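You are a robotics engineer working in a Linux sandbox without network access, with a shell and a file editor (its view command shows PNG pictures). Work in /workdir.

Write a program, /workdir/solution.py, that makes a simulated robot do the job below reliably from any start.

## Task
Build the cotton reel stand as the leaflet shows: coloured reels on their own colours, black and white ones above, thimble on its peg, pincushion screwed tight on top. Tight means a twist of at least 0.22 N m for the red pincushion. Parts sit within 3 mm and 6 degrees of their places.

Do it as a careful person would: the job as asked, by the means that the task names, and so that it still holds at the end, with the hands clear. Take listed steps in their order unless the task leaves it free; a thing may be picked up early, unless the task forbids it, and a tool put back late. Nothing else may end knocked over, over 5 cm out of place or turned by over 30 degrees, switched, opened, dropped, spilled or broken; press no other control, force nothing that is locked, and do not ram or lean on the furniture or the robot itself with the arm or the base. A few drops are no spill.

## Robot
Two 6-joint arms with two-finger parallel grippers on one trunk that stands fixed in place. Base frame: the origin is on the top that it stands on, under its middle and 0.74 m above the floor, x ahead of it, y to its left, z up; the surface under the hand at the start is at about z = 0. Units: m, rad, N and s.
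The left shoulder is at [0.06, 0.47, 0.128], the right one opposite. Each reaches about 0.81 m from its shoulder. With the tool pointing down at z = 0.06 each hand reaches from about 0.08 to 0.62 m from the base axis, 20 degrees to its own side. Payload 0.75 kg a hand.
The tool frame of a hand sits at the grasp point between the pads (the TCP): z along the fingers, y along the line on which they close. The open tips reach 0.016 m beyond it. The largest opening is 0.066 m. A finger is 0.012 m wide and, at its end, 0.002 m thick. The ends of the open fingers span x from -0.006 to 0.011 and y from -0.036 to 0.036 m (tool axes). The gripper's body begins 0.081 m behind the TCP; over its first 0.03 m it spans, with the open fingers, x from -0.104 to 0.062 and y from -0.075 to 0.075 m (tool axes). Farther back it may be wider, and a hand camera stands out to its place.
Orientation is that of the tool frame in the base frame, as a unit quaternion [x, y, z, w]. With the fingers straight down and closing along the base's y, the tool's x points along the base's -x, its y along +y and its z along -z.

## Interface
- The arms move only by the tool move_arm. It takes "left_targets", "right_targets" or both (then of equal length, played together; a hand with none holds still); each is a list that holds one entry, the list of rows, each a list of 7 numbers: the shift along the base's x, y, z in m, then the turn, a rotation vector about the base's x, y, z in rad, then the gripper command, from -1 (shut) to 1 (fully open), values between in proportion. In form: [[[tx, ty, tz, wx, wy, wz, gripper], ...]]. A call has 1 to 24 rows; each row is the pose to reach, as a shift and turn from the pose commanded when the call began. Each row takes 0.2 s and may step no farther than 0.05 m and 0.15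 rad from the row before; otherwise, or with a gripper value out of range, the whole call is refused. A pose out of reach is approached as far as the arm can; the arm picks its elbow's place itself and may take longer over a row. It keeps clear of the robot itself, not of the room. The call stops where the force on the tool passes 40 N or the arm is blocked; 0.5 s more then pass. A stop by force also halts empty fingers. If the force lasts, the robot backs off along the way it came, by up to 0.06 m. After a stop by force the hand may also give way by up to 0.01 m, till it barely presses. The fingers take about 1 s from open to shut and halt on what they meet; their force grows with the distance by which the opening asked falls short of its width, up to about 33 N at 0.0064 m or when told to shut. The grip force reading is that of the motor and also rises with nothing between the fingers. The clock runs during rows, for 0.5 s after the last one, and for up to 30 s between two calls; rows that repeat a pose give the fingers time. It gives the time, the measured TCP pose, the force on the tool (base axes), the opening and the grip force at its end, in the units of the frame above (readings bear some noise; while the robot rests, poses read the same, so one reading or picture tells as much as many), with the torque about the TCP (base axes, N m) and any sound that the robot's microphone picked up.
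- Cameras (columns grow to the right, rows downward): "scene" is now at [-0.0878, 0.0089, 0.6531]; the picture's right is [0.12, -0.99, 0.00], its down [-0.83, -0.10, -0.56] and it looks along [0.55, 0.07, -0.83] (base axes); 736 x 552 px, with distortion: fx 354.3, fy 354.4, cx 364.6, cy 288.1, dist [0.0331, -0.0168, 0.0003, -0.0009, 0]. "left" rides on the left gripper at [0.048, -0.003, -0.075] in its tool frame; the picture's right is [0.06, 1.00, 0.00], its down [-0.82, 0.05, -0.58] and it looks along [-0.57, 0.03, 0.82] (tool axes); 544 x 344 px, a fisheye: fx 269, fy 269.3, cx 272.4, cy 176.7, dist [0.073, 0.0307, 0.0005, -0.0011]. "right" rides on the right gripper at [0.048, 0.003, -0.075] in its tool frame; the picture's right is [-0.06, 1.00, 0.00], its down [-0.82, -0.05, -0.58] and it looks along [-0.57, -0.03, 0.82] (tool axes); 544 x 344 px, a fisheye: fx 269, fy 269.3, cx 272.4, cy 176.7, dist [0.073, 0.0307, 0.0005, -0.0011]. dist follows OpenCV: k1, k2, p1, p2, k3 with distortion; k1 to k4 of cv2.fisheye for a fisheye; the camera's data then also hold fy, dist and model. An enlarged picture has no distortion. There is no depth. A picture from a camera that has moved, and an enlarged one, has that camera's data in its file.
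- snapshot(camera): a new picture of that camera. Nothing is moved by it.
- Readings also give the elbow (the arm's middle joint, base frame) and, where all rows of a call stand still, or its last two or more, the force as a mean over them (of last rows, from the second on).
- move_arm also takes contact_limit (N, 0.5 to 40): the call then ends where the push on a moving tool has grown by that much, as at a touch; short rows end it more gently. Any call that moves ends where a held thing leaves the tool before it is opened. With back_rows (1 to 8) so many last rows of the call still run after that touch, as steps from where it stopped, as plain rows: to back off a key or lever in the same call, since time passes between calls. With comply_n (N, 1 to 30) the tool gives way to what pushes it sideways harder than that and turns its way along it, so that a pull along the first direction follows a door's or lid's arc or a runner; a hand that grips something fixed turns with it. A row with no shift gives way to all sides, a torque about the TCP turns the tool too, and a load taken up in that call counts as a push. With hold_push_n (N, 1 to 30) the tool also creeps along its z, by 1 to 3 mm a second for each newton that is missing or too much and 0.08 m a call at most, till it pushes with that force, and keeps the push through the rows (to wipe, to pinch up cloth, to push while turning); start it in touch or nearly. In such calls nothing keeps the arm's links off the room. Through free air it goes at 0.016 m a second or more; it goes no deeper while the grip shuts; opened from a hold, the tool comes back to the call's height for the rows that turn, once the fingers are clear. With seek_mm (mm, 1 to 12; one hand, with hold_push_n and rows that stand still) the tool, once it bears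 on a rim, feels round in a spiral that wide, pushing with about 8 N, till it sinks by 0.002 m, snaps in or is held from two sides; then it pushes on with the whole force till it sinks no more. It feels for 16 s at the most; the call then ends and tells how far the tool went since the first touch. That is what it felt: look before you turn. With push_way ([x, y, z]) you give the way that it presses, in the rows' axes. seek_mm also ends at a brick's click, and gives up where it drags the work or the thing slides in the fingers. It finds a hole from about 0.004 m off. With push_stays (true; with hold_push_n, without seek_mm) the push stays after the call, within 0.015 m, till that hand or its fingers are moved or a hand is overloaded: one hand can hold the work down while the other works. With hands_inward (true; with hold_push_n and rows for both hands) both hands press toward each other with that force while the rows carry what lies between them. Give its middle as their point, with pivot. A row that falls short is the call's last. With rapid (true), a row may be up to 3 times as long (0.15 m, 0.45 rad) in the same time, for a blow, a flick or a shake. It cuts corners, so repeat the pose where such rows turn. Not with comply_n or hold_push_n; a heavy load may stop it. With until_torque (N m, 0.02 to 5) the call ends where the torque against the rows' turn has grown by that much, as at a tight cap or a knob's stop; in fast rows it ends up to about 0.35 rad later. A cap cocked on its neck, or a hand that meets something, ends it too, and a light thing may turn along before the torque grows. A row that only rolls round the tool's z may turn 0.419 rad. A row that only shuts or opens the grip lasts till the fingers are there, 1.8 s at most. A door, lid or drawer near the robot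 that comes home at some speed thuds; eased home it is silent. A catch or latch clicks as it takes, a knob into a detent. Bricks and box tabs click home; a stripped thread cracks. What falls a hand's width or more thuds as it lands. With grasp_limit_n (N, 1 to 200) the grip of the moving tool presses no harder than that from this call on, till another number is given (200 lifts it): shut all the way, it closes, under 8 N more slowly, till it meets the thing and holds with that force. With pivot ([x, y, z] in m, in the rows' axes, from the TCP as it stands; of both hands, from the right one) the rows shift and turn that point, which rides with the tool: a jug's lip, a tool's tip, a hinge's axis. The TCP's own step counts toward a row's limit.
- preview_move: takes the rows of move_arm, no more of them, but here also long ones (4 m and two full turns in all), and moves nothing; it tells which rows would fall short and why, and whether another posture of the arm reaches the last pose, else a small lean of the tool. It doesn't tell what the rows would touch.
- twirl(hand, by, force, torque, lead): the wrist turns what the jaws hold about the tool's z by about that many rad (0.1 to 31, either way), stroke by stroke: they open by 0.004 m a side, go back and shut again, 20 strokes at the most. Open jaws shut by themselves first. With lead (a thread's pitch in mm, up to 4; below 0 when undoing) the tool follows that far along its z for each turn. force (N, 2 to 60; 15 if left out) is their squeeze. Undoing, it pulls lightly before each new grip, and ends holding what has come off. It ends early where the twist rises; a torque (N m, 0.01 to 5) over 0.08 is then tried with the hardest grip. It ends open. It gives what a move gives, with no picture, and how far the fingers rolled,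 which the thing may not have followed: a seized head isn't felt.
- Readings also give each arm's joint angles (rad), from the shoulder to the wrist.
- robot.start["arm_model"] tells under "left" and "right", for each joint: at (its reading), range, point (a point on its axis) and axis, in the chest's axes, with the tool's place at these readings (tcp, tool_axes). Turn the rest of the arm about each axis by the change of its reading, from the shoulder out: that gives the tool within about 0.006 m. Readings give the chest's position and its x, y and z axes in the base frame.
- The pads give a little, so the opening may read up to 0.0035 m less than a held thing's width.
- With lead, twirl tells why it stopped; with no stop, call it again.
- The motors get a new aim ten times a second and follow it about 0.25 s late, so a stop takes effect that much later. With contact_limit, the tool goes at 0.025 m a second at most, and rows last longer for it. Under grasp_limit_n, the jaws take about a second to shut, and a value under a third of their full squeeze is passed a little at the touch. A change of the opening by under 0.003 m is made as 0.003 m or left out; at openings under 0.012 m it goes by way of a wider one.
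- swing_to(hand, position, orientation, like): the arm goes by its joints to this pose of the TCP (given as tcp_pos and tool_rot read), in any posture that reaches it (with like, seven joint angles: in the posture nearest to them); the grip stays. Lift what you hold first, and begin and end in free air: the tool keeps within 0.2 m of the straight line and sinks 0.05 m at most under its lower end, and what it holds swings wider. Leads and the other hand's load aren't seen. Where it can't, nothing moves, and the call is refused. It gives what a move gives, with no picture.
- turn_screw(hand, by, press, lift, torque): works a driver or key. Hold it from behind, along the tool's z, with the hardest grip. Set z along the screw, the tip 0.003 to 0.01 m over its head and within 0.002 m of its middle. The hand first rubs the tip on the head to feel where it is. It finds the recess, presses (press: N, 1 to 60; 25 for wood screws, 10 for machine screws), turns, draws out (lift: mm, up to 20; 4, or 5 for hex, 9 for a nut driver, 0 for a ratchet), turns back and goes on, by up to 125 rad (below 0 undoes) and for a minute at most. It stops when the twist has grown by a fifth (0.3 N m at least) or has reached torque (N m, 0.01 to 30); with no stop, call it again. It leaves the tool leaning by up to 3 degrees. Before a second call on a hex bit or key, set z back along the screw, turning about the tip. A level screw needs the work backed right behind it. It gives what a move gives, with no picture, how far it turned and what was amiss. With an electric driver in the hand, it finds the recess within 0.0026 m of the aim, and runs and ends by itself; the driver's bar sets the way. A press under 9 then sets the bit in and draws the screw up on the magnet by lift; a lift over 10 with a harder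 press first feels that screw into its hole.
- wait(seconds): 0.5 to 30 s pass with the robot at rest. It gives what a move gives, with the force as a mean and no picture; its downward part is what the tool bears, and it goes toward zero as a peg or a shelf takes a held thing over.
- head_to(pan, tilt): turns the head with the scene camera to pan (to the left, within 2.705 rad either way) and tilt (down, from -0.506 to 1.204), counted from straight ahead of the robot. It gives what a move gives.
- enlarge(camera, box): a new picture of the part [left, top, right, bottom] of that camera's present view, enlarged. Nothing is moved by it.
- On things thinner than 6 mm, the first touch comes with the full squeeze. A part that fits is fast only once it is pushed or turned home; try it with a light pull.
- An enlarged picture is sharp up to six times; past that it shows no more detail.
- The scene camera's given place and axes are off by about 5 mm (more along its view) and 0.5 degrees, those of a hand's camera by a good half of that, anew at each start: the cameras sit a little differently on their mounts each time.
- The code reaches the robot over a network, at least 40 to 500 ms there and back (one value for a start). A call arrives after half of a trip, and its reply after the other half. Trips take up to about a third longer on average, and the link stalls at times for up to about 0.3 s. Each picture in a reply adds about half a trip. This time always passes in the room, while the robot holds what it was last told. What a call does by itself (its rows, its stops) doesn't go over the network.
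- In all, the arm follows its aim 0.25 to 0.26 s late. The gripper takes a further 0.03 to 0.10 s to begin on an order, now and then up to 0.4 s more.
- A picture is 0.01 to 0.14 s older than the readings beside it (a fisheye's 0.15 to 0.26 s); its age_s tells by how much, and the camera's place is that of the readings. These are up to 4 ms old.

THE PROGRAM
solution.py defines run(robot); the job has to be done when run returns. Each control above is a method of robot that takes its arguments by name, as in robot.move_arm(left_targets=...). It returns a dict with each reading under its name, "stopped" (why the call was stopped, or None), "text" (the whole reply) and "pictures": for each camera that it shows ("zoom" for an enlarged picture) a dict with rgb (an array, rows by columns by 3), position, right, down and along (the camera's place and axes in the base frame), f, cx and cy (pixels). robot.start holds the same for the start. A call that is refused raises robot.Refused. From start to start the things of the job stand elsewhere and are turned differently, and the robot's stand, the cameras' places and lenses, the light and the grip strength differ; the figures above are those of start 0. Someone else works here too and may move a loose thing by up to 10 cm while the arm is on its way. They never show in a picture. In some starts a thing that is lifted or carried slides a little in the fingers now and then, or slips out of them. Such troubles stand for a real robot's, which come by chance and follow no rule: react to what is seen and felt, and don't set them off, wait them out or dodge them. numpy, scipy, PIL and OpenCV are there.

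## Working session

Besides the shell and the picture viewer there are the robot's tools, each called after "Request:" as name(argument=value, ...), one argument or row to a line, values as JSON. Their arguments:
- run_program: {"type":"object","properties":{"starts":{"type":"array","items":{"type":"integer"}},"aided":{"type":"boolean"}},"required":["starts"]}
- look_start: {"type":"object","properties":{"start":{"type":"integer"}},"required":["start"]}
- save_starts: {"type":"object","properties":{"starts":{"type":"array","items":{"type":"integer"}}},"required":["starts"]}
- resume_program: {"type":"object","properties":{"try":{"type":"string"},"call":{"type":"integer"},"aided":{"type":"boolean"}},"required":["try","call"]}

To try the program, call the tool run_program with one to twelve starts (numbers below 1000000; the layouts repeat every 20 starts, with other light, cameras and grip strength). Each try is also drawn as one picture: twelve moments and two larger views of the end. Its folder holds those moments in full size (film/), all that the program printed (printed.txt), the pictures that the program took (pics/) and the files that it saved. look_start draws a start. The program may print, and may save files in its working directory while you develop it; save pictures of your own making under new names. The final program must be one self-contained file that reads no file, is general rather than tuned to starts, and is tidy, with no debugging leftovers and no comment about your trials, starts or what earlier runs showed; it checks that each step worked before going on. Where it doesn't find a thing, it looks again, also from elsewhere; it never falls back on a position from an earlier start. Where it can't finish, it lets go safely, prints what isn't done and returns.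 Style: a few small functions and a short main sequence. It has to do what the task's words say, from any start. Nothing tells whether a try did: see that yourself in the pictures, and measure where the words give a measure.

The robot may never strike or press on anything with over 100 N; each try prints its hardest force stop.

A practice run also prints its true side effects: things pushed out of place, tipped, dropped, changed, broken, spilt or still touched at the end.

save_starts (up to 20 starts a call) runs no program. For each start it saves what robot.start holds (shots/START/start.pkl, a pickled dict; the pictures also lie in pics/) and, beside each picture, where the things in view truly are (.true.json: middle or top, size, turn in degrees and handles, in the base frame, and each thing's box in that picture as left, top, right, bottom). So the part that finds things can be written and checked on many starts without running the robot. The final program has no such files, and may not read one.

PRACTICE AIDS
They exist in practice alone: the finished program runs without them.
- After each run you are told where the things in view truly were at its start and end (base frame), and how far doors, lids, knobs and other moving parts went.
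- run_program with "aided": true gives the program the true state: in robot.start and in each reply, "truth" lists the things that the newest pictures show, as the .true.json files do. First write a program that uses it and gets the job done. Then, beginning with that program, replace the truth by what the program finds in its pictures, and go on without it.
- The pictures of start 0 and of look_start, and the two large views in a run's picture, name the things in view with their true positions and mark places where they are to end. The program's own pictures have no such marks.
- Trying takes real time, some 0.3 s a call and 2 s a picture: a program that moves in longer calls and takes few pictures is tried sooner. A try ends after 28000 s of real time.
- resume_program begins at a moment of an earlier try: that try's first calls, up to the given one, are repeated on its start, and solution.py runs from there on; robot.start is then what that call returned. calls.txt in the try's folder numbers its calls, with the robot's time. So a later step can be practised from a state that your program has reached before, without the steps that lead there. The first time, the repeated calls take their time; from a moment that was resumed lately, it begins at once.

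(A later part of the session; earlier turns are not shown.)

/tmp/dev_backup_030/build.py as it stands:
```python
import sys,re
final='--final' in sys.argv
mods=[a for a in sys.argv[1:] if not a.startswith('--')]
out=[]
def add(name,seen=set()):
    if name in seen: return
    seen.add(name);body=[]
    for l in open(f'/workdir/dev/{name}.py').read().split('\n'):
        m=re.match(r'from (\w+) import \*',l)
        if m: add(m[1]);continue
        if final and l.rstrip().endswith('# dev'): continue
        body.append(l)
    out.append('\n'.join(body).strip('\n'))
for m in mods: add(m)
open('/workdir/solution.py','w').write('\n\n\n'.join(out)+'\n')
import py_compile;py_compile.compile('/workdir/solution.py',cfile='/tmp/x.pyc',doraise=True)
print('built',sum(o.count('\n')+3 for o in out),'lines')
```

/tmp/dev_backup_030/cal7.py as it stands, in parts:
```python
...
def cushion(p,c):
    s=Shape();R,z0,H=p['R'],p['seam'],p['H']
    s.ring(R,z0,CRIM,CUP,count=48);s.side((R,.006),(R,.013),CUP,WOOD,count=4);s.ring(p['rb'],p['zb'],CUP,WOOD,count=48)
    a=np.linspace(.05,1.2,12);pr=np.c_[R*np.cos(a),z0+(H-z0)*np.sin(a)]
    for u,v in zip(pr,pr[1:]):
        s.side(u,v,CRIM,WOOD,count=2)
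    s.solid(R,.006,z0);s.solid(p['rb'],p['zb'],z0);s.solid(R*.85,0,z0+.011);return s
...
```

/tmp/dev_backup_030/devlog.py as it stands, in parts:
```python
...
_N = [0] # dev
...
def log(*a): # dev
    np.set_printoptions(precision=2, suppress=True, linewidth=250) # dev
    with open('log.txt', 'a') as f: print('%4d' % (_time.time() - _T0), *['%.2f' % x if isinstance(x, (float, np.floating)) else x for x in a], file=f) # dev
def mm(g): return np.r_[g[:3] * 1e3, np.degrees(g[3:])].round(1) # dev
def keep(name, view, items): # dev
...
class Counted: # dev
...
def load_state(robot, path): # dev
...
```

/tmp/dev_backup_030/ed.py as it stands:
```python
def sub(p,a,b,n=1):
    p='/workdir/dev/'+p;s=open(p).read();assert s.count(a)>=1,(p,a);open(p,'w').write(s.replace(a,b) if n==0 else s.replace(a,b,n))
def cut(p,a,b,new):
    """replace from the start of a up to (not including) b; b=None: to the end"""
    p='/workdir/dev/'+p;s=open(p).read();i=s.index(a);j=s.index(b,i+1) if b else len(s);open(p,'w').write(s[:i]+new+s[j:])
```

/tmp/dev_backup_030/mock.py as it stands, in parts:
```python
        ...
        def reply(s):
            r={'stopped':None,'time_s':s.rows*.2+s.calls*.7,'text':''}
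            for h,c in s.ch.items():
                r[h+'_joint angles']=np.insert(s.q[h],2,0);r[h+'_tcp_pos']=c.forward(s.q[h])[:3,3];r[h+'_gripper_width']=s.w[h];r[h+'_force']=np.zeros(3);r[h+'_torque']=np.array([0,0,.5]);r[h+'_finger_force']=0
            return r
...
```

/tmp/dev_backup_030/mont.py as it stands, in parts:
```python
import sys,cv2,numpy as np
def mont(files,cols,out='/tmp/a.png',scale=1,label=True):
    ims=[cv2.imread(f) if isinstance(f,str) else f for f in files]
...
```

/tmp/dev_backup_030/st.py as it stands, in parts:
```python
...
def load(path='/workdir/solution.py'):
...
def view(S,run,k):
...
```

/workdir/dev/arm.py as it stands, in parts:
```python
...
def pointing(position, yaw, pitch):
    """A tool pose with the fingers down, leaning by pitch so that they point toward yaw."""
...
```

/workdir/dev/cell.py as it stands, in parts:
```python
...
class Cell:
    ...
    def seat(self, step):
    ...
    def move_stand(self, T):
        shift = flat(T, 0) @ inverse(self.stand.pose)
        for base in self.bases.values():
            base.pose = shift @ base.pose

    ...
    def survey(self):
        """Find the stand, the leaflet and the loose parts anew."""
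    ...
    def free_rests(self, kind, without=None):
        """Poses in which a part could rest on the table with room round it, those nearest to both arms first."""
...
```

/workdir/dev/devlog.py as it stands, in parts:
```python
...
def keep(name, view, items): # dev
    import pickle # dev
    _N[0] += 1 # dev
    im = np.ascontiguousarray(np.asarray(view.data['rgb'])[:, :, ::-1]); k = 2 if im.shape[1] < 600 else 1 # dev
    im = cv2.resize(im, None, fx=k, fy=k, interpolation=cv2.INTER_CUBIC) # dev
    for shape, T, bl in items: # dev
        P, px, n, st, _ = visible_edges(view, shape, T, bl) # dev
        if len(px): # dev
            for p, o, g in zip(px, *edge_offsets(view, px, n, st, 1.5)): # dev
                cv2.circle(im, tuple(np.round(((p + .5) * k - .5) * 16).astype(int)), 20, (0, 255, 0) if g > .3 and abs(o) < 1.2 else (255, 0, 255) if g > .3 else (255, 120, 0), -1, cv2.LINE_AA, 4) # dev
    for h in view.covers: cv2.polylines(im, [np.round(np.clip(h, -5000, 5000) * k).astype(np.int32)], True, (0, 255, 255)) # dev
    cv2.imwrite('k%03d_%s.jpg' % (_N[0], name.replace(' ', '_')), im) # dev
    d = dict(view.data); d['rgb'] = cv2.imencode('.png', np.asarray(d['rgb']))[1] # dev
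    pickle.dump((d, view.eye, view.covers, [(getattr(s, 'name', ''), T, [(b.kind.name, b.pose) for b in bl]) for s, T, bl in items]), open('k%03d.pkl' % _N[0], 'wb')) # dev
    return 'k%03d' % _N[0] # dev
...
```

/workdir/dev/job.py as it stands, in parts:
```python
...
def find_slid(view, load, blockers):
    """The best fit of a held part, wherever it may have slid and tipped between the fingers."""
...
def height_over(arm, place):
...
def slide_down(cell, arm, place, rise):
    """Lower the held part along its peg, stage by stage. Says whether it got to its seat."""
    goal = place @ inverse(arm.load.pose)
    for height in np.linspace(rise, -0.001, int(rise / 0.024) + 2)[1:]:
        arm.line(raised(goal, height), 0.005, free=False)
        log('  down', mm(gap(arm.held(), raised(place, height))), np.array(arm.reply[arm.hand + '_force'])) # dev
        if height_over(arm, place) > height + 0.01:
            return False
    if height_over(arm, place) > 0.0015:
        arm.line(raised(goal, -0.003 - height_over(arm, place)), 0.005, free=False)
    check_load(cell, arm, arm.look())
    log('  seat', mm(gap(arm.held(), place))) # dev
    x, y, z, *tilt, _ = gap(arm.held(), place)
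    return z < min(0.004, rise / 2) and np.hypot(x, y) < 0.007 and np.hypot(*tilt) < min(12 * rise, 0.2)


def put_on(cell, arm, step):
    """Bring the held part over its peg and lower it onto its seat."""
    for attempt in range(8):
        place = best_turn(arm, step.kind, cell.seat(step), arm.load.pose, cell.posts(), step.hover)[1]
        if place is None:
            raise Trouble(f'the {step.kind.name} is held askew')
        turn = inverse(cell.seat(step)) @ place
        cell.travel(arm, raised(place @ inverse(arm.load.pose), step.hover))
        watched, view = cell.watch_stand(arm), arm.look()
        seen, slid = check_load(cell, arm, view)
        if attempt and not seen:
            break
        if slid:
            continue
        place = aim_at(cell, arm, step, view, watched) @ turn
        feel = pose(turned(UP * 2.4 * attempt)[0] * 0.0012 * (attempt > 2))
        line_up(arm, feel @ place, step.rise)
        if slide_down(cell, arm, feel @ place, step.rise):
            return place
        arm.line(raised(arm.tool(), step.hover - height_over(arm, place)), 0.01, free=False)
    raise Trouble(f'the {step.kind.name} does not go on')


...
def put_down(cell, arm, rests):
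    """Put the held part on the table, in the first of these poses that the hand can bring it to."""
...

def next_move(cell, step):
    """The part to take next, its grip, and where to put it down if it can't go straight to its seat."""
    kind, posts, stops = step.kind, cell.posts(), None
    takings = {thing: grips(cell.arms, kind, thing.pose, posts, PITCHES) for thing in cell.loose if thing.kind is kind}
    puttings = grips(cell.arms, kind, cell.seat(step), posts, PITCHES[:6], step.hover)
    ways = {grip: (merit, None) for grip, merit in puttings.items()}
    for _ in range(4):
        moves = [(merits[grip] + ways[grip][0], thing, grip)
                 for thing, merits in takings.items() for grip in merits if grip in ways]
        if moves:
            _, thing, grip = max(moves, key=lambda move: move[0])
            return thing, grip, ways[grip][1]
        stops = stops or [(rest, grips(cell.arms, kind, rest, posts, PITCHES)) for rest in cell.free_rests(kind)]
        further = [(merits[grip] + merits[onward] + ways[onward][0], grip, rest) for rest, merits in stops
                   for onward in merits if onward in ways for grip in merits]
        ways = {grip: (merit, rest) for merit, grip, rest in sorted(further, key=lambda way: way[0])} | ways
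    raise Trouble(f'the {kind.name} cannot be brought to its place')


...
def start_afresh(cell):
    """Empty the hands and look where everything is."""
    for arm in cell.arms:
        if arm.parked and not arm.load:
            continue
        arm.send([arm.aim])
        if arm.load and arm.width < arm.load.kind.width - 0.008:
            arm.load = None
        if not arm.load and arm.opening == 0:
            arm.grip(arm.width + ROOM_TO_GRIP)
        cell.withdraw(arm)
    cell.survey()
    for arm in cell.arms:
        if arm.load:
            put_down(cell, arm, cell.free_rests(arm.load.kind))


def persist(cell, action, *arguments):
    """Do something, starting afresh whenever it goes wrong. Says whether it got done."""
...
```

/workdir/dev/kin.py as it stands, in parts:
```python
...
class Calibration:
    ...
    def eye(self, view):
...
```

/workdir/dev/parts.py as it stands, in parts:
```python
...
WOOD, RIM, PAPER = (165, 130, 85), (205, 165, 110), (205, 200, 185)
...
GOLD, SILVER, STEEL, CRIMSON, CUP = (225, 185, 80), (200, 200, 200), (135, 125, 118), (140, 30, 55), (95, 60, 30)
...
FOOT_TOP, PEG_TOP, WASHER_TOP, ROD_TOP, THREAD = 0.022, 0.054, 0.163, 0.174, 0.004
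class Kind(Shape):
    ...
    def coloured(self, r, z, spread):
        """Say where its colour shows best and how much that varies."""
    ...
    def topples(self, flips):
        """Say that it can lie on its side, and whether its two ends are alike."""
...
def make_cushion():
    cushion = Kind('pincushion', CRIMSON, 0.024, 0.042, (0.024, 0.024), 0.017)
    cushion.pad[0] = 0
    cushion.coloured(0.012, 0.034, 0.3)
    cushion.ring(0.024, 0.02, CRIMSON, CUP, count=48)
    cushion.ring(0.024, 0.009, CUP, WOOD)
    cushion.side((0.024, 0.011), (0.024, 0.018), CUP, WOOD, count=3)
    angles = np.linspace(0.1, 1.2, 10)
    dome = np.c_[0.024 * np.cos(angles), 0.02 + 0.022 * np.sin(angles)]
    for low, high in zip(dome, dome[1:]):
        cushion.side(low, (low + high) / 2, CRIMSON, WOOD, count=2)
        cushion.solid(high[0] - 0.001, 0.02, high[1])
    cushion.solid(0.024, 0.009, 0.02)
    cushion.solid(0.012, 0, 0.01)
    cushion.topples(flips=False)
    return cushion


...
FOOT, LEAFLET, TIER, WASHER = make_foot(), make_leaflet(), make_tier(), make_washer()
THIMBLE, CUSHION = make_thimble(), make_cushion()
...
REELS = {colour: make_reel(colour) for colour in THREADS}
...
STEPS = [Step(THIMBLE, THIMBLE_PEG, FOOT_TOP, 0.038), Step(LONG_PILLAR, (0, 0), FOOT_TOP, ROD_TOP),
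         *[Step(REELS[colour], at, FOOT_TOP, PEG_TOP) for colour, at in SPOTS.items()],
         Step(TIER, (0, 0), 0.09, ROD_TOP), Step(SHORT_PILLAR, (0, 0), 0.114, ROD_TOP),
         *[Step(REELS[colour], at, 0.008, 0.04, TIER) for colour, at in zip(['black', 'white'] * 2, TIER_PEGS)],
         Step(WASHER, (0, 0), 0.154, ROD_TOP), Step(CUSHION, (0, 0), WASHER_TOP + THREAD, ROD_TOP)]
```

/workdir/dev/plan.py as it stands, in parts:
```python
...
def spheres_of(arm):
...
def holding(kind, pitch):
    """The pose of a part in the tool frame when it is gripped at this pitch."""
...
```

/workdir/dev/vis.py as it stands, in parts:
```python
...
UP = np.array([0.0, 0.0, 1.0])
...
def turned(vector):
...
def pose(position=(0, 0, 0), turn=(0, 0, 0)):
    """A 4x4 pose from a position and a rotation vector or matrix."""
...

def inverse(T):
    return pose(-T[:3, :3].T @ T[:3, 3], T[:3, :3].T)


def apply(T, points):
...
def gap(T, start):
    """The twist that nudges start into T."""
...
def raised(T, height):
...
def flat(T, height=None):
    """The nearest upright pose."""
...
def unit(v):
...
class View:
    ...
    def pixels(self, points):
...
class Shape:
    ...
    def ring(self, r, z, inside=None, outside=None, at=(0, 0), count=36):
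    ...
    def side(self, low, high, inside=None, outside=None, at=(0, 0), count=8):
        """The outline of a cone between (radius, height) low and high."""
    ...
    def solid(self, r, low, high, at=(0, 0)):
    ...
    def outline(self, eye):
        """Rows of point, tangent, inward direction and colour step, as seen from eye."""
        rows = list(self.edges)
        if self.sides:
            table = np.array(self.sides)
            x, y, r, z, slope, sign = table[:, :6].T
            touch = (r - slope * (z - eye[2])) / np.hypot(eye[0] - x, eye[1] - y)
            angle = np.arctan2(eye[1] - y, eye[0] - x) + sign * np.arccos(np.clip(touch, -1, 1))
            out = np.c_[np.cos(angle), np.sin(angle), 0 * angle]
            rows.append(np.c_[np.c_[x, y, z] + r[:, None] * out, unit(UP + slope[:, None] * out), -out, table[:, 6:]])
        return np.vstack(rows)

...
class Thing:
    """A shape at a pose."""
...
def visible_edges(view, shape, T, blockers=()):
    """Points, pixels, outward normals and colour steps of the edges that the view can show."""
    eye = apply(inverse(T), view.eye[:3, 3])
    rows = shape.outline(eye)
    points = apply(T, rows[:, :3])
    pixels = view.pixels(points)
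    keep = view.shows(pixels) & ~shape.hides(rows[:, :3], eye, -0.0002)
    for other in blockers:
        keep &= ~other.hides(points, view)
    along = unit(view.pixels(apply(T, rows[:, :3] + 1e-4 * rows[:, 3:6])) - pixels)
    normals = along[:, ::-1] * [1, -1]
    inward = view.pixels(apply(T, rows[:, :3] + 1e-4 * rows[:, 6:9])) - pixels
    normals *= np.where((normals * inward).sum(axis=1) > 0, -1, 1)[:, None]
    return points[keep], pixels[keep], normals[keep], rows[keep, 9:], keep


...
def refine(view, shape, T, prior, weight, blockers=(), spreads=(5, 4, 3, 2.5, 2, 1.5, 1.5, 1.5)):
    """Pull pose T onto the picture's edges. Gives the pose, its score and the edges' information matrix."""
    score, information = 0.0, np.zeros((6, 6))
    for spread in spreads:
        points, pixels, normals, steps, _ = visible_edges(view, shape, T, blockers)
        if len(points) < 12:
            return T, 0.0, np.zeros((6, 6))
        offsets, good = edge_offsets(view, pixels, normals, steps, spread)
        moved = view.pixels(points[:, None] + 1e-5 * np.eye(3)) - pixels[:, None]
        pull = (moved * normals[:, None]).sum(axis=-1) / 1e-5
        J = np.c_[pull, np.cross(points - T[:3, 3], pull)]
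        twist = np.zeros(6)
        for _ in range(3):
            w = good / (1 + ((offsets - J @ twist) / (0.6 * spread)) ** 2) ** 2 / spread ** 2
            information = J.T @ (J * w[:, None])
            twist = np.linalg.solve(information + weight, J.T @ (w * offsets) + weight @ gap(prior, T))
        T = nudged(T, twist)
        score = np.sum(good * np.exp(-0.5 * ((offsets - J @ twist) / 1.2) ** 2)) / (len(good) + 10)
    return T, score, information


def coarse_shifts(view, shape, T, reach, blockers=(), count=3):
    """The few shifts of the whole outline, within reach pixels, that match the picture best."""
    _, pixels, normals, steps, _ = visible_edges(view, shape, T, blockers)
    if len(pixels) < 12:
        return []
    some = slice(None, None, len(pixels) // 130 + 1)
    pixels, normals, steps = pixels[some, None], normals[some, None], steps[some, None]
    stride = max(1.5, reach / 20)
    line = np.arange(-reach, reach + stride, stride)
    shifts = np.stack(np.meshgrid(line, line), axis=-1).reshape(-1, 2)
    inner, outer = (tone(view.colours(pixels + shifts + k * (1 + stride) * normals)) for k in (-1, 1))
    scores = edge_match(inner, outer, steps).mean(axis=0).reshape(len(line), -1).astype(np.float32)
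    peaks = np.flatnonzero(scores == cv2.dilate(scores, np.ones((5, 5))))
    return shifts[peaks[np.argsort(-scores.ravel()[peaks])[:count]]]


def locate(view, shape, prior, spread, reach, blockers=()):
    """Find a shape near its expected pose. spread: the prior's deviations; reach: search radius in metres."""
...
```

```bash
cd /workdir; cat > /tmp/cu.py <<'E'
import sys;sys.path.insert(0,'/workdir/dev')
import st,numpy as np,cv2,copy,os,glob,pickle,re
S=st.load()
from S import *
def outline(self, eye):
    rows = list(self.edges)
    if self.sides:
        table = np.array(self.sides)
        x, y, r, z, slope, sign = table[:, :6].T
        touch = (r - slope * (z - eye[2])) / np.hypot(eye[0] - x, eye[1] - y)
        angle = np.arctan2(eye[1] - y, eye[0] - x) + sign * np.arccos(np.clip(touch, -1, 1))
        out = np.c_[np.cos(angle), np.sin(angle), 0 * angle]
        rows.append(np.c_[np.c_[x, y, z] + r[:, None] * out, unit(UP + slope[:, None] * out), -out, table[:, 6:]][abs(touch)<1])
    return np.vstack(rows)
class K2(Kind):
    outline=outline
def new(p):
    r0,z0,zs,rd,zd,hd=p
    c=K2('pincushion', CRIMSON, 0.024, 0.042, (0.024, 0.024), 0.017); c.pad[0]=0
    c.coloured(0.012, 0.034, 0.3)
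    c.ring(0.024, zs, CRIMSON, CUP, count=48)
    c.side((0.024, 0.011), (0.024, 0.018), CUP, WOOD, count=2)
    angles=np.linspace(0,1.5,17)
    bowl=np.c_[r0+(.024-r0)*np.cos(angles), z0*(1-np.sin(angles))][::-1]
    dome=np.c_[rd*np.cos(angles), zd+hd*np.sin(angles)]
    for curve,col in ((bowl,CUP),(dome,CRIMSON)):
        for low,high in zip(curve,curve[1:]):
            c.side((low+high)/2,high,col,WOOD,count=1)
            c.solid(min(low[0],high[0]),low[1],high[1])
    c.solid(.024,z0,zs); c.solid(rd,zs,zd)
    c.topples(flips=False)
    return c
def tv(run,k,hand):
    v,items=st.view(S,run,k); s=1 if hand=='right' else -1
    M=pose([0.048,0.003*s,-0.075],Rotation.from_matrix(np.array([[-0.06*s,1,0],[-.82,-.05*s,-.58],[-.57,-.03*s,.82]]).T).as_matrix())
    T=M@inverse(v.eye)@items[0][1]; v.eye=M
    return v,T
def nominal():
    out=[]
    for d in sorted(glob.glob('/workdir/runs/03[01]_*')):
        f=sorted(glob.glob(d+'/k*_put_pincushion.jpg'))
        if f: out.append((d[-11:],*tv(d[-11:],int(f[0].split('/k')[-1][:3]),'right')))
    return out
def tipped():
    pics,Ts=pickle.load(open('/tmp/cush.pkl','rb'))
    return [(k,tv(run,k,h)[0],T) for (run,k,h,_),T in zip(pics,Ts)]
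W=np.diag(1/np.square([.004,.002,.004,.03,.12,.03]))
if __name__=='__main__':
    N,TP=nominal(),tipped()
    def ev(c,data): 
        f=[refine(v,c,T,T,W,[],(4,3,2,1.5,1.5,1.5)) for _,v,T in data]
        return np.array([x[1] for x in f]),np.array([gap(x[0],T) for x,(_,v,T) in zip(f,data)])
    def show(n,c):
        for data in (N,TP):
            s,g=ev(c,data); print(n,'%.3f'%s.mean(),'mean',mm(g.mean(0))[[0,2,4]],'sd',mm(g.std(0))[[0,2,4]])
    show('old',CUSHION)
    p=np.array([.011,.0095,.02,.0235,.0245,.017]); show('new',new(p))
    f=lambda p:(lambda c:ev(c,N)[0].mean()+.5*ev(c,TP)[0].mean())(new(p))
    best=f(p)
    for step in (.001,.0005,.00025):
        for rep in range(2):
            for i in range(6):
                for sg in (1,-1):
                    q=p.copy(); q[i]+=sg*step*(2 if i==0 else .5 if i==3 else 1); s=f(q)
                    if s>best: p,best=q,s; break
        print(p*1e3,best)
    show('opt',new(p))
E
time python3 /tmp/cu.py 2>&1 | tail -14
```

```text
old 0.514 mean [ 0.1 -0.1  0.2] sd [0.4 0.3 0.7]
old 0.398 mean [ 1.3 -2.4 -0. ] sd [0.8 0.5 1.2]
new 0.553 mean [-1.   1.2 -0.9] sd [0.5 0.4 0.6]
new 0.476 mean [-0.3 -0.6 -0.7] sd [0.4 0.4 0.7]
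[ 7.   9.5 19.  23.5 25.5 17. ] 0.807933111938053
[ 7.   9.5 18.5 23.5 25.  17. ] 0.8137573627958165
[ 6.5   9.5  18.25 23.5  25.   17.25] 0.8150664876943349
opt 0.568 mean [-0.   1.5  2.2] sd [0.5 0.4 1.4]
opt 0.494 mean [ 1.  -0.8  1.3] sd [1.  0.9 3.3]
real	0m12.793s
user	0m12.893s
sys	0m0.072s
```

```bash
cd /workdir; cat > /tmp/cu2.py <<'E'
import sys;sys.path.insert(0,'/tmp')
from cu import *
def scaled(c,s):
    c=copy.deepcopy(c); c.edges=[np.c_[e[:,:3]*s,e[:,3:]] for e in c.edges]; c.sides=[[x,y,r*s,z*s,*rest] for x,y,r,z,*rest in c.sides]; c.solids=[[x,y,r*s,a*s,b*s] for x,y,r,a,b in c.solids]; return c
def pics(name,which=0):
    out=[]
    for d in sorted(glob.glob('/workdir/runs/03[01]_*')):
        f=sorted(glob.glob(d+'/k*_%s.jpg'%name))
        if len(f)>abs(which):
            v,it=st.view(S,d[-11:],int(f[which].split('/k')[-1][:3])); out.append((v,it[0][1]))
    return out
Wz=np.diag(1/np.square([.005,.005,.01,.005,.005,1e-4]))
def z(c,data,z0):
    f=[refine(v,c,T,T,Wz,[],(4,3,2,1.5,1.5,1.5)) for v,T in data]; a=np.array([x[0][2,3]-z0 for x in f])*1e3
    return 's %.3f z %.1f+-%.1f'%(np.mean([x[1] for x in f]),np.median(a),a.std())
for col in ('green','red','black'): print(col,z(REELS[col],pics('sight_%s_reel'%col),0))
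print('tier',z(TIER,pics('sight_tier'),0))
tab,top,N=pics('sight_pincushion'),pics('sight_pincushion',-1),nominal()
p=np.array([.011,.0095,.02,.0235,.0245,.017]); q=np.array([.009,.0095,.0195,.0235,.025,.017])
for n,c in [('old',CUSHION)]+[('%s %.3f'%(m,s),scaled(new(x),s)) for m,x in (('p',p),('q',q)) for s in (1,.99,.98)]:
    g=np.array([gap(refine(v,c,T,T,W,[],(4,3,2,1.5,1.5,1.5))[0],T) for _,v,T in N])
    print(n,'table',z(c,tab,0),'top',z(c,top,WASHER_TOP),'held',mm(g.mean(0))[[0,2,4]])
E
python3 /tmp/cu2.py; for d in runs/03[01]_*; do awk '/== step 17 /{on=1} on' $d/log.txt | grep -m1 " load " ; done | sed 's/.*\[//;s/\].*//' | awk '{for(i=1;i<=6;i++)s[i]+=$i;n++}END{for(i=1;i<=6;i++)printf "%.2f ",s[i]/n; print n}'
```

```text
green s 0.687 z -3.7+-1.2
red s 0.730 z -4.0+-0.9
black s 0.630 z -4.1+-1.2
tier s 0.634 z 1.2+-0.5
old table s 0.510 z -1.3+-1.3 top s 0.383 z -0.0+-0.3 held [ 0.1 -0.1  0.2]
p 1.000 table s 0.583 z -3.9+-1.3 top s 0.422 z -1.9+-0.4 held [-1.   1.2 -0.9]
p 0.990 table s 0.584 z -2.5+-1.3 top s 0.420 z -0.9+-0.3 held [-0.6  0.3 -1. ]
p 0.980 table s 0.585 z -1.0+-1.2 top s 0.419 z 0.0+-0.3 held [-0.2 -0.6 -0.7]
q 1.000 table s 0.583 z -5.2+-1.3 top s 0.413 z -2.8+-0.5 held [-0.5  1.6  0.7]
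q 0.990 table s 0.581 z -3.7+-1.3 top s 0.415 z -1.8+-0.5 held [-0.2  0.6  0.7]
q 0.980 table s 0.582 z -2.2+-1.2 top s 0.411 z -0.8+-0.5 held [ 0.2 -0.3  0.6]
0.94 0.16 0.01 0.14 0.62 -0.05 19
```

```bash
cd /workdir/dev; cp -r /workdir/dev /tmp/dev_backup_031; cat ed.py; python3 - <<'E'
from ed import *
sub('vis.py',"""def inverse(T):
    return pose(-T[:3, :3].T @ T[:3, 3], T[:3, :3].T)
""","""def inverse(T):
    return np.linalg.inv(T)
""")
sub('vis.py',"""            rows.append(np.c_[np.c_[x, y, z] + r[:, None] * out, unit(UP + slope[:, None] * out), -out, table[:, 6:]])
""","""            points = np.c_[x, y, z] + r[:, None] * out
            rows.append(np.c_[points, unit(UP + slope[:, None] * out), -out, table[:, 6:]][abs(touch) < 1])
""")
sub('vis.py',"rows[keep, 9:], keep\n","rows[keep, 9:]\n")
sub('vis.py',"points, pixels, normals, steps, _ = visible_edges","points, pixels, normals, steps = visible_edges")
sub('vis.py',"_, pixels, normals, steps, _ = visible_edges","_, pixels, normals, steps = visible_edges")
sub('devlog.py',"P, px, n, st, _ = visible","P, px, n, st = visible")
cut('parts.py',"    cushion.ring(0.024, 0.02, CRIMSON","    cushion.topples","""    cushion.ring(0.0236, 0.0197, CRIMSON, CUP, count=48)
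    cushion.side((0.0236, 0.011), (0.0236, 0.018), CUP, WOOD, count=2)
    angles = np.linspace(0, 1.5, 17)
    arc = np.c_[np.cos(angles), np.sin(angles)]
    bowl, dome = arc[::-1] * [0.0128, -0.0093] + [0.0108, 0.0093], arc * [0.0231, 0.0167] + [0, 0.0241]
    for curve, colour in ((bowl, CUP), (dome, CRIMSON)):
        for low, high in zip(curve, curve[1:]):
            cushion.side((low + high) / 2, high, colour, WOOD, count=1)
            cushion.solid(min(low[0], high[0]), low[1], high[1])
    cushion.solid(0.0236, 0.0093, 0.0197)
    cushion.solid(0.0231, 0.0197, 0.0241)
""")
sub('cell.py',"""        for base in self.bases.values():
            base.pose = shift @ base.pose""","""        for base in self.bases.values():
            base.pose = flat(shift @ base.pose)""")
E
grep -n "visible_edges" *.py | cut -c1-140; cd ..; python3 dev/build.py job; cat > /tmp/cu3.py <<'E'
import sys;sys.path.insert(0,'/tmp')
from cu import *
import time
for k,v,T in tipped():
    out=[]
    for p0,sh in ((20,0),(44,0),(30,.005)):
        load=Thing(CUSHION,pose([sh,apply(T,UP*.017)[1],0])@holding(CUSHION,np.radians(p0))); t=time.time()
        U,s,_=find_slid(v,load,[])[0]; out.append('%.2f %s'%(s,mm(gap(U,T))[[0,2,4]]))
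    print(k,*out,'%.1fs'%(time.time()-t))
E
python3 /tmp/cu3.py
```

```text
def sub(p,a,b,n=1):
    p='/workdir/dev/'+p;s=open(p).read();assert s.count(a)>=1,(p,a);open(p,'w').write(s.replace(a,b) if n==0 else s.replace(a,b,n))
def cut(p,a,b,new):
    """replace from the start of a up to (not including) b; b=None: to the end"""
    p='/workdir/dev/'+p;s=open(p).read();i=s.index(a);j=s.index(b,i+1) if b else len(s);open(p,'w').write(s[:i]+new+s[j:])
cal1.py:29:            P,px,n,st,keep=visible_edges(v,make(p,c),T);off,good=edge_offsets(v,px,n,st,3 if it<2 else 1.5);C.append((keep,px+off
cal7.py:47:            P,px,nn,st,keep=visible_edges(v,make(p,n),nudged(T,np.r_[d,0,0,0]));off,good=edge_offsets(v,px,nn,st,sp);C.append((ke
cell.py:155:        if len(visible_edges(view, self.stand.kind, self.stand.pose, self.things(self.stand))[0]) < 35:
dbg.py:9:        P,px,n,st,_=V.visible_edges(view,shape,T,bl)
devlog.py:15:        P, px, n, st = visible_edges(view, shape, T, bl) # dev
vis.py:205:def visible_edges(view, shape, T, blockers=()):
vis.py:248:        points, pixels, normals, steps = visible_edges(view, shape, T, blockers)
vis.py:267:    _, pixels, normals, steps = visible_edges(view, shape, T, blockers)
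built 1731 lines
89 0.58 [ 1.4 -3.1  0.3] 0.58 [ 1.4 -3.1  0.3] 0.58 [ 1.4 -3.1  0.3] 1.9s
91 0.60 [ 0.4 -2.5 -1.1] 0.60 [ 0.4 -2.5 -1.1] 0.60 [ 0.4 -2.4 -1.1] 1.8s
94 0.55 [-0.2 -1.6 -1.4] 0.55 [-0.2 -1.6 -1.4] 0.55 [-0.2 -1.6 -1.4] 1.9s
97 0.52 [-0.8 -1.1 -2.2] 0.52 [-0.8 -1.1 -2.2] 0.51 [-0.7 -1.1 -2.2] 1.8s
105 0.54 [ 0.5 -2.2 -1. ] 0.54 [ 0.5 -2.2 -1. ] 0.54 [ 0.4 -2.1 -1. ] 1.7s
110 0.40 [ -2.6 -10.4  26.2] 0.40 [ -2.6 -10.4  26.2] 0.39 [  0.6 -13.9  31.7] 1.8s
111 0.42 [-1.3  0.  -6.8] 0.42 [-1.3  0.  -6.8] 0.42 [-1.3  0.1 -7. ] 1.8s
119 0.44 [-0.9 -0.9 -4.8] 0.44 [-0.9 -0.9 -4.8] 0.45 [-0.8 -1.1 -4.4] 1.8s
```

```bash
cd /workdir; cat runs/03[01]_*/log.txt | awk '/ down \[/ && !/put down/{l=$0} / seat /{print l}' | sed 's/[][]/ /g' | awk '{print $5}' | sort -n | awk '{a[NR]=$1}END{print NR, a[int(NR*.5)], a[int(NR*.8)],a[int(NR*.9)],a[int(NR*.93)],a[int(NR*.95)]}'; cat runs/03[01]_*/log.txt | awk '/ pick /{p=$3" "$4} / down \[/ && !/put down/{l=$0} / seat /{print p, l}' | sed 's/[][]/ /g' | awk '$7>3.8 && $1!="pincushion"' | cut -c1-100 | head -20
```

```text
367 1.5 2.6 3.4 4.2 5.7
long pillar  181   down  -0.1  0.9  5.9  0.5 -0.4  0.2   0.4 1.  3.4 
orange reel  485   down   1.8  1.8  5.8  1.  -0.6  0.    -0.2  2.3  4.3 
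tier left  584   down   0.1  0.1  4.1  0.1 -0.1  0.1   -2.9  3.9  4.8 
black reel  845   down  -0.1 -0.7  3.9  0.   0.   0.3   -0.2 -2.6  2.  
washer right 1199   down   1.5  3.   5.8  0.7 -0.3 -0.1   1.8 5.5 4.1 
blue reel  366   down   0.1 -1.4  5.4 -0.4 -0.4 -0.1    0.9 -2.2  4.7 
pink reel  482   down   0.1 -0.8  3.9 -0.5 -0.2 -0.1    0.9 -3.7  3.7 
tier right  700   down   0.2 -0.1  5.7 -0.2 -0.2 -0.1   -1.5 -2.8  5.  
blue reel  300   down   1.3  1.3  5.2  0.5 -0.1 -0.    1.8 1.8 3.  
orange reel  453   down   0.4  1.6  4.2  0.5 -0.2  0.2   1.7 1.5 2.6 
red reel  421   down  -0.4 -2.3  5.4 -0.2  0.2  0.4    0.  -1.   5.9 
tier right 1388   down  -1.3  0.6  5.6  0.6 -0.1 -0.1   -5.2 -5.2  7.8 
red reel  375   down   0.5 -2.1  7.1 -0.4 -0.   0.     0.4 -0.9  6.2 
thimble left  124   down  -0.6 -0.9  4.   0.1  0.1  0.1   -0.4  3.1  8.8 
thimble left  143   down   0.1 -2.6  4.4 -0.6 -0.3 -0.2    0.3 -0.4  1.6 
pink reel  387   down   1.  -1.   5.3 -0.8 -0.5  0.1    2.9 -4.9  4.  
red reel  472   down   1.5 -4.1  7.6 -1.4 -0.7 -0.1    0.5 -2.8  4.8 
```

```bash
cd /workdir/dev; python3 - <<'E'
from ed import *
sub('job.py',"""        if height_over(arm, place) > height + 0.01:
            return False
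""","""        on_tip = height_over(arm, place) > rise - 0.002 and arm.reply[arm.hand + '_force'][2] > 7
        if on_tip or height_over(arm, place) > height + 0.01:
            return False
""")
sub('job.py',"min(12 * rise, 0.2)","min(20 * rise, 0.2)")
sub('job.py','''    """Bring the held part over its peg and lower it onto its seat."""
    for attempt in range(8):''','''    """Bring the held part over its peg and lower it onto its seat. After misses, feel for the peg in a widening spiral."""
    for attempt in range(14):''')
sub('job.py',"feel = pose(turned(UP * 2.4 * attempt)[0] * 0.0012 * (attempt > 2))","feel = pose(turned(UP * 2.4 * attempt)[0] * 0.001 * np.sqrt(max(attempt - 1, 0)))")
sub('job.py','''def next_move(cell, step):''','''def last_resorts(arm, rests):
    """Poses just over these spots of the table in which the held part can be let go, however it sits in the fingers."""
    spheres = spheres_of(arm)
    for x, y in (rest[:2, 3] for rest in rests):
        T = pointing([x, y, 0], np.arctan2(y - arm.chain.shoulder[1], x - arm.chain.shoulder[0]), 0.2)
        yield raised(T, 0.003 - (apply(T, spheres[:, :3])[:, 2] - spheres[:, 3]).min()) @ arm.load.pose


def next_move(cell, step):''')
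sub('job.py',"""            put_down(cell, arm, cell.free_rests(arm.load.kind))
""","""            rests = cell.free_rests(arm.load.kind)
            put_down(cell, arm, rests + list(last_resorts(arm, rests)))
""")
E
cat > x_res.py <<'E'
from job import *
def run(robot):
    robot = Counted(robot)
    cell = load_state(robot, '/workdir/runs/031_start69/state117.pkl')
    cell.steps = STEPS[-1:]
    start_afresh(cell)
    log(persist(cell, fit_part, cell.steps[0]))
    log(persist(cell, screw_down))
    log(persist(cell, start_afresh))
E
cd ..; grep -n "== step 117" runs/031_start69/log.txt | head -1; python3 dev/build.py x_res
```

```text
321:1179 == step 117 call 546
built 1751 lines
```

```bash
cd /workdir/dev; python3 - <<'E'
from ed import *
sub('job.py',"""            put_down(cell, arm, rests + list(last_resorts(arm, rests)))
""","""            put_down(cell, arm, rests + list(last_resorts(arm, rests)))
            cell.survey()
""")
E
cd ..; python3 dev/build.py x_res
```

```text
built 1752 lines
```

Request:
resume_program(
  try="031_start69",
  call=546,
)

```text
start 69: the program ran to its end; ended at 1737 s after 320 calls; force stops 0; side effects: none; picture: runs/032_start69/film.png
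truly, at the start (base frame, m): reel stand foot middle [0.314, -0.092, 0.087], turned -91.0 degrees; red cotton reel middle [0.242, 0.161, 0.021], turned 40.0 degrees; orange cotton reel middle [0.335, -0.268, 0.021], turned -152.0 degrees; yellow cotton reel middle [0.09, -0.135, 0.021], turned -2.0 degrees; green cotton reel middle [0.469, -0.005, 0.021], turned 158.0 degrees; teal cotton reel middle [0.244, -0.289, 0.021], turned -67.0 degrees; blue cotton reel middle [0.455, 0.218, 0.021], turned 161.0 degrees; purple cotton reel middle [0.225, 0.221, 0.021], turned -139.0 degrees; pink cotton reel middle [0.12, -0.062, 0.021], turned -125.0 degrees; white cotton reel middle [0.439, -0.356, 0.021], turned -85.0 degrees; black cotton reel middle [0.331, 0.107, 0.021], turned 162.0 degrees; white cotton reel middle [0.299, 0.258, 0.021], turned 106.0 degrees; black cotton reel middle [0.499, 0.135, 0.021], turned 90.0 degrees; silver thimble middle [0.467, -0.252, 0.012], turned -56.0 degrees; long turned pillar middle [0.472, -0.124, 0.034], turned -48.0 degrees; round tier middle [0.25, -0.41, 0.02], turned 154.0 degrees
truly, at the end (base frame, m): reel stand foot middle [0.315, -0.093, 0.087], turned -91.0 degrees; red cotton reel middle [0.261, -0.092, 0.043], turned 31.0 degrees; orange cotton reel middle [0.28, -0.145, 0.043], turned -122.0 degrees; yellow cotton reel middle [0.333, -0.167, 0.043], turned -48.0 degrees; green cotton reel middle [0.385, -0.146, 0.043], turned 171.0 degrees; teal cotton reel middle [0.408, -0.095, 0.043], turned -7.0 degrees; blue cotton reel middle [0.387, -0.041, 0.043], turned 130.0 degrees; purple cotton reel middle [0.335, -0.018, 0.043], turned -138.0 degrees; pink cotton reel middle [0.282, -0.039, 0.043], turned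 -96.0 degrees; white cotton reel middle [0.36, -0.068, 0.121], turned -41.0 degrees; black cotton reel middle [0.36, -0.12, 0.121], turned -151.0 degrees; white cotton reel middle [0.308, -0.117, 0.121], turned 43.0 degrees; black cotton reel middle [0.308, -0.065, 0.121], turned 75.0 degrees; silver thimble middle [0.214, -0.091, 0.034], turned -26.0 degrees; long turned pillar middle [0.335, -0.093, 0.056], turned -35.0 degrees; round tier middle [0.334, -0.093, 0.11], turned -91.0 degrees
Setback: the pincushion is held askew.
```

```bash
cd /workdir; cut -c1-110 runs/032_start69/log.txt | grep -v "watch\|stroke\|  at \|miss \[" | head -70
```

```text
 965 survey foot [0.52, 0.52] [ 0. -0.  0.  0.  0.  0.]
 965 found
 965 survey 0 missing [] k001
 980   load 0.34 0.45 [ 1.7 -0.1 -1.9  0.4 11.9 -0.3] w 45.60 k002
 992   load 0.40 0.48 [-0.3  0.1 -0.7  0.1 -0.  -0.1] w 45.60 k003
 997   over [-0.1 -0.6  4.6  0.1  0.2 -0.1]
 999   put down [ 0.3  0.8 -2.6  0.1  0.1 -0.2]
1002   check 0.37 [-5.  -1.7 -0.7  0.   0.  -0.3] open 66.00 k004
1017 survey foot [0.52, 0.52] [-0.  0.  0.  0.  0. -0.]
1018   on seat? 0.04 2.57
1027 found pin(FALLEN 24) 0.26
1027 survey 0 missing ['pincushion'] k005
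1027 == step 17 call 42
1042   on seat? 0.04 2.58
1051 found pin(FALLEN 24) 0.26
1059   on seat? 0.00 2.67
1067 found pin(FALLEN 24) 0.23
1067  search right 1 0 [0.26, 0.23] k006
1075   on seat? 0.02 3.09
1082 found
1083  search right -1 0 [0.26, 0.23] k007
1090   on seat? 0.02 2.61
1097 found pin(FALLEN 24) 0.25
1097  search right 0 0 [0.26, 0.23, 0.25] k008
1108   on seat? 0.00 2.64
1116 found
1116  search left 1 0.40 [0.26, 0.23, 0.25] k009
1128   on seat? 0.00 2.80
1135 found
1136  search right 1 0.40 [0.26, 0.23, 0.25] k010
1147   on seat? 0.00 2.69
1154 found pin(FALLEN 24) 0.26
1154  search left -1 0.40 [0.26, 0.23, 0.25, 0.26] k011
1164   on seat? 0.00 2.64
1172 found
1172  search right -1 0.40 [0.26, 0.23, 0.25, 0.26] k012
1181   on seat? 0.00 3.40
1189 found pin(FALLEN 47) 0.20
1189  search left 0 0.40 [0.26, 0.23, 0.25, 0.26, 0.2] k013
1200   on seat? 0.00 2.80
1207 found
1207  search right 0 0.40 [0.26, 0.23, 0.25, 0.26, 0.2] k014
1207 pick pincushion left 44
1217 sight pincushion left 0.40 [-0.6  0.4 -0.5 -0.   0.  -0.4] k015
1237   load 0.32 0.43 [-0.1  0.1 -0.2  0.3  9.5 -0.4] w 46.40 k017
1247   load 0.39 0.47 [ 0.6  0.2  0.5 -0.   0.2  0. ] w 46.40 k019
1247   stand 0.34 [ 0.  -0.4  0.1  0.   0.  -0. ] k020
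1257   over [ 0.3 -0.2  2.4 -0.2 -0.2  0. ]
1265   down [ 1.6 -1.7  9.2 -0.8 -0.6 -0. ] [0.2 0.1 6.5]
1283   load 0.40 0.48 [-0.3  0.2 -0.4  0.1  0.2 -0.1] w 46.40 k021
1283   seat [ 2.6 -3.6  8.3 -1.9 -1.1 -0. ]
1310   load 0.40 0.48 [-0.5 -0.5 -0.3 -0.1 -0.1  0.1] w 46.40 k023
1310   stand 0.36 [-0.3 -0.6  0.1  0.  -0.  -0. ] k024
1318   over [-0.1 -0.   2.2  0.   0.2 -0. ]
1333   down [ 1.  -2.   9.6 -0.9 -0.4 -0.2] [ 0.4 -1.4  6.6]
1356   load 0.39 0.47 [ 0.2  0.3 -0.1  0.2  0.1 -0.2] w 46.40 k025
1356   seat [ 2.1 -3.7  8.2 -2.5 -0.8 -0.2]
1386   load 0.41 0.49 [ 0.  -0.3  0.1  0.   0.3 -0. ] w 46.40 k027
1386   stand 0.34 [-0.2 -0.5  0.   0.  -0.  -0. ] k028
1392   over [-0.4 -0.5  4.8 -0.1  0.   0. ]
1400   down [ 0.8 -1.8  9.1 -0.8 -0.3  0. ] [ 0.4 -0.2  7.1]
1416   load 0.41 0.50 [ 2.2  0.1 -1.7  0.1  5.1 -0.1] w 46.40 k030
1417   stand 0.34 [-0.3 -0.5 -0.1  0.  -0.   0. ] k031
1423   over [-0.3 -0.2  2.   0.1  0.  -0.2]
1432   down [ 0.6 -1.5  8.4 -0.9 -0.5 -0.1] [-0.1  0.   7.6]
1440 TROUBLE Trouble('the pincushion is held askew') call 131
1440 == step 117 call 131
1457 survey foot [0.52, 0.52] [-0. -0.  0.  0.  0.  0.]
1457 found
1457 survey 0 missing [] k032
```

```bash
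cd /workdir; cut -c1-110 runs/032_start69/log.txt | grep -v "watch\|stroke\|  at \|miss \[\|on seat" | sed -n 61,110p | grep -v "creep\|sight pincushion r"| head -40; cd runs/032_start69; python3 ../../dev/mont.py /tmp/m.jpg 3 0.5 k003*.jpg k004*.jpg k015*.jpg k017*.jpg k019*.jpg k030*.jpg
```

```text
1477   over [0.1 0.7 1.8 0.3 0.  0.2]
1479   put down [-0.4  0.8 -0.6 -0.1 -0.1  0.2]
1482   check 0.49 [-0.7  1.7 -1.7  0.   0.2 -0.1] open 66.00 k033
1497 survey foot [0.53, 0.53] [ 0.  0.  0.  0.  0. -0.]
1506 found pin(FALLEN 24) 0.22
1506 survey 0 missing ['pincushion'] k034
1506 == step 17 call 171
1528 found pin(FALLEN 24) 0.22
1543 found pin(FALLEN 24) 0.33
1543  search right 1 0 [0.22, 0.33] k035
1558 found
1558  search right -1 0 [0.22, 0.33] k036
1573 found pin(FALLEN 24) 0.38
1573  search right 0 0 [0.22, 0.33, 0.38] k037
1590 found
1590  search left 1 0.40 [0.22, 0.33, 0.38] k038
1608 found pin(FALLEN 23) 0.22
1608  search right 1 0.40 [0.22, 0.33, 0.38, 0.22] k039
1626 found pin(FALLEN 24) 0.22
1626  search left -1 0.40 [0.22, 0.33, 0.38, 0.22, 0.22] k040
1642 found
1642  search right -1 0.40 [0.22, 0.33, 0.38, 0.22, 0.22] k041
1660 found
1660  search left 0 0.40 [0.22, 0.33, 0.38, 0.22, 0.22] k042
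1676 found pin(FALLEN 24) 0.29
1676  search right 0 0.40 [0.22, 0.33, 0.38, 0.22, 0.22, 0.29] k043
1676 pick pincushion left 44
1685 sight pincushion left 0.63 [-0.4 -1.3 -1.7  0.   0.   3.5] k044
1706   load 0.54 0.62 [ 0.8 -0.   1.8  0.   0.8 -0. ] w 45.60 
1707   stand 0.33 [ 0.  -0.6  0.1  0.   0.  -0. ] k046
1712   over [ 0.2  0.5  3.5  0.2 -0.2 -0.1]
1719   down [-0.  -1.3  1.2 -0.2 -0.4  0.1] [ 1.6 -3.3  2.7]
1723   load 0.55 0.63 [ 0.2  0.4 -0.2 -0.1 -0.3  0.1] w 45.60 
1723   seat [ 0.1 -0.8  0.3 -0.5 -0.6  0.1]
1723 == step 18 call 226
1765   check 0.52 [-0.3 -0.2 -0.7  0.  -0.   0. ] open 66.00 k047
1765 True
1765 == step 19 call 232
1765 screw right 0.00 2.53 2.53
1778   height 166.20
```

View /tmp/m.jpg

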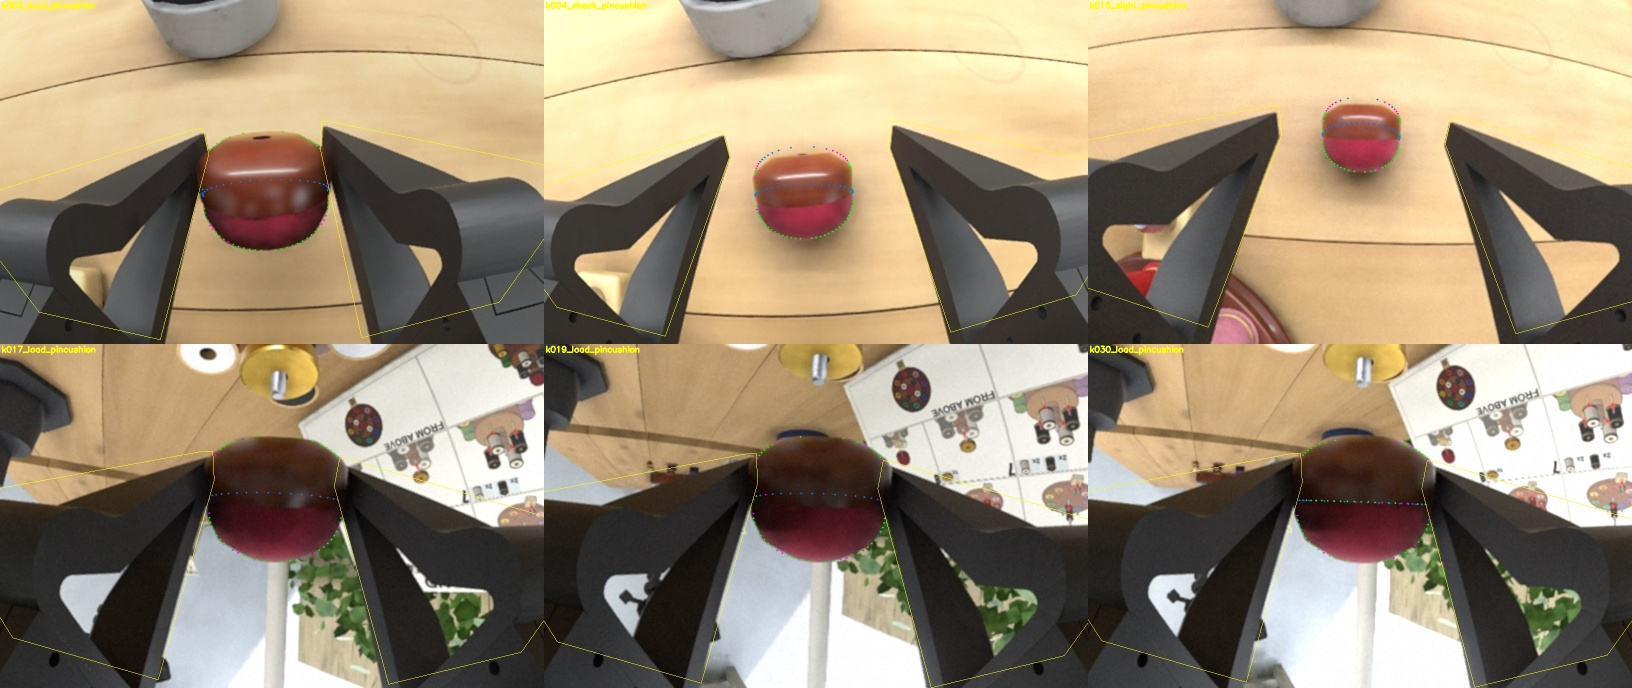

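```bash
cd /workdir; tail -4 runs/032_start69/log.txt | cut -c1-100; python3 dev/build.py job; cat > /tmp/cu4.py <<'E'
import sys;sys.path.insert(0,'/tmp')
from cu import *
def var(n):
    c=S.make_cushion(); c.edges=[]; c.ring(0.0236, 0.0197, CRIMSON, CUP, count=n); return c
c=var(110)
for run,k in (('032_start69',4),('032_start69',15),('032_start69',33),('032_start69',44),('030_start53',106),('030_start53',108),('030_start53',109)):
    v,it=st.view(S,run,k); T=it[0][1]; m=apply(T,UP*.021); ax=unit(np.cross(UP,T[:3,2]))
    fits=[locate(v,c,pose(m,ax*a)@pose(-m)@T,[.005,.005,.002,.1,.1,.1],.006) for a in np.radians(range(-30,61,10))]
    U,s,_=max(fits,key=lambda f:f[1]); print(run,k,'%.2f'%s,'tilt %.0f'%np.degrees(np.arccos(U[2,2])),'origin z %.1f mid z %.1f'%(U[2,3]*1e3,apply(U,UP*.021)[2]*1e3))
TP=tipped()+[(k,*tv('032_start69',k,h)) for k,h in ((3,'right'),(17,'left'),(19,'left'),(30,'left'))]
for n in (48,80,120):
    c=var(n); out=[]
    for k,v,T in TP:
        load=Thing(c,pose([0,apply(T,UP*.017)[1],0])@holding(c,np.radians(30)))
        U,s,_=find_slid(v,load,[])[0]; out.append('%d %.2f p%.0f'%(k,s,np.degrees(np.arctan2(-U[0,2],-U[2,2]))))
    N=nominal(); f=[refine(v,c,T,T,W,[],(4,3,2,1.5,1.5,1.5)) for _,v,T in N]; g=np.array([gap(x[0],T) for x,(_,v,T) in zip(f,N)])
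    print(n,' | '.join(out)); print('   nominal %.3f'%np.mean([x[1] for x in f]),mm(g.mean(0))[[0,2,4]],mm(g.std(0))[[0,2,4]])
E
python3 /tmp/cu4.py
```

```text
2284 survey foot [0.54, 0.54] [ 0.3 -0.1  0.   0.   0.  -0.1]
2285 found
2285 survey 0 missing [] k055
2285 True
built 1742 lines
032_start69 4 0.52 tilt 143 origin z 37.2 mid z 20.4
032_start69 15 0.68 tilt 110 origin z 27.5 mid z 20.3
032_start69 33 0.60 tilt 135 origin z 34.5 mid z 19.7
032_start69 44 0.66 tilt 92 origin z 22.0 mid z 21.3
030_start53 106 0.32 tilt 150 origin z 42.2 mid z 23.9
030_start53 108 0.45 tilt 101 origin z 29.3 mid z 25.3
030_start53 109 0.59 tilt 156 origin z 39.4 mid z 20.2
48 89 0.58 p20 | 91 0.60 p28 | 94 0.55 p45 | 97 0.51 p54 | 105 0.54 p45 | 110 0.41 p105 | 111 0.42 p60 | 119 0.45 p59 | 3 0.39 p46 | 17 0.42 p57 | 19 0.41 p64 | 30 0.45 p58
   nominal 0.561 [-0.3 -0.3 -0.7] [0.5 0.4 1. ]
80 89 0.61 p20 | 91 0.64 p28 | 94 0.56 p45 | 97 0.44 p100 | 105 0.55 p45 | 110 0.44 p99 | 111 0.37 p58 | 119 0.39 p56 | 3 0.33 p44 | 17 0.38 p54 | 19 0.36 p58 | 30 0.45 p59
   nominal 0.582 [-0.4 -0.3 -0.9] [0.5 0.4 0.9]
120 89 0.64 p20 | 91 0.67 p28 | 94 0.56 p45 | 97 0.52 p54 | 105 0.55 p45 | 110 0.48 p100 | 111 0.32 p50 | 119 0.37 p57 | 3 0.28 p102 | 17 0.37 p106 | 19 0.34 p107 | 30 0.49 p59
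   nominal 0.604 [-0.5 -0.2 -0.9] [0.6 0.5 1. ]
```

```bash
cd /workdir; cat > /tmp/cu5.py <<'E'
import sys;sys.path.insert(0,'/tmp')
from cu import *
os.chdir('/tmp'); c=CUSHION; S._N[0]=0
for run,k in (('032_start69',15),('032_start69',44),('030_start53',106),('030_start53',109)):
    v,it=st.view(S,run,k); T=it[0][1]; m=apply(T,UP*.021); ax=unit(np.cross(UP,T[:3,2])); out=[]
    for a in (0,18):
      for lean in (.005,.15):
        U,s,_=locate(v,c,pose(m,ax*np.radians(a))@pose(-m)@T,[.005,.005,.002,lean,lean,.15],.012); out.append('%.2f t%.0f z%.1f'%(s,np.degrees(np.arccos(U[2,2])),apply(U,UP*.021)[2]*1e3))
    print(run,k,' | '.join(out)); p=v.pixels(m).astype(int); keep('y',v,[(c,U,[])])
    im=cv2.imread('/tmp/k%03d_y.jpg'%S._N[0]); x,y=2*p; cv2.imwrite('/tmp/y%d.jpg'%S._N[0],cv2.resize(im[max(y-130,0):max(y-130,0)+260,x-130:x+130],None,fx=1.5,fy=1.5))
E
python3 /tmp/cu5.py; python3 dev/mont.py /tmp/m.jpg 4 1 /tmp/y[1-4].jpg
```

```text
032_start69 15 0.40 t90 z23.0 | 0.58 t104 z18.7 | 0.62 t108 z21.2 | 0.55 t112 z20.9
032_start69 44 0.64 t90 z21.3 | 0.67 t92 z21.3 | 0.46 t108 z21.3 | 0.54 t108 z21.4
030_start53 106 0.36 t90 z23.8 | 0.36 t91 z23.7 | 0.36 t108 z23.3 | 0.36 t113 z22.2
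030_start53 109 0.41 t90 z22.4 | 0.56 t102 z18.7 | 0.56 t108 z20.9 | 0.57 t113 z20.3
```

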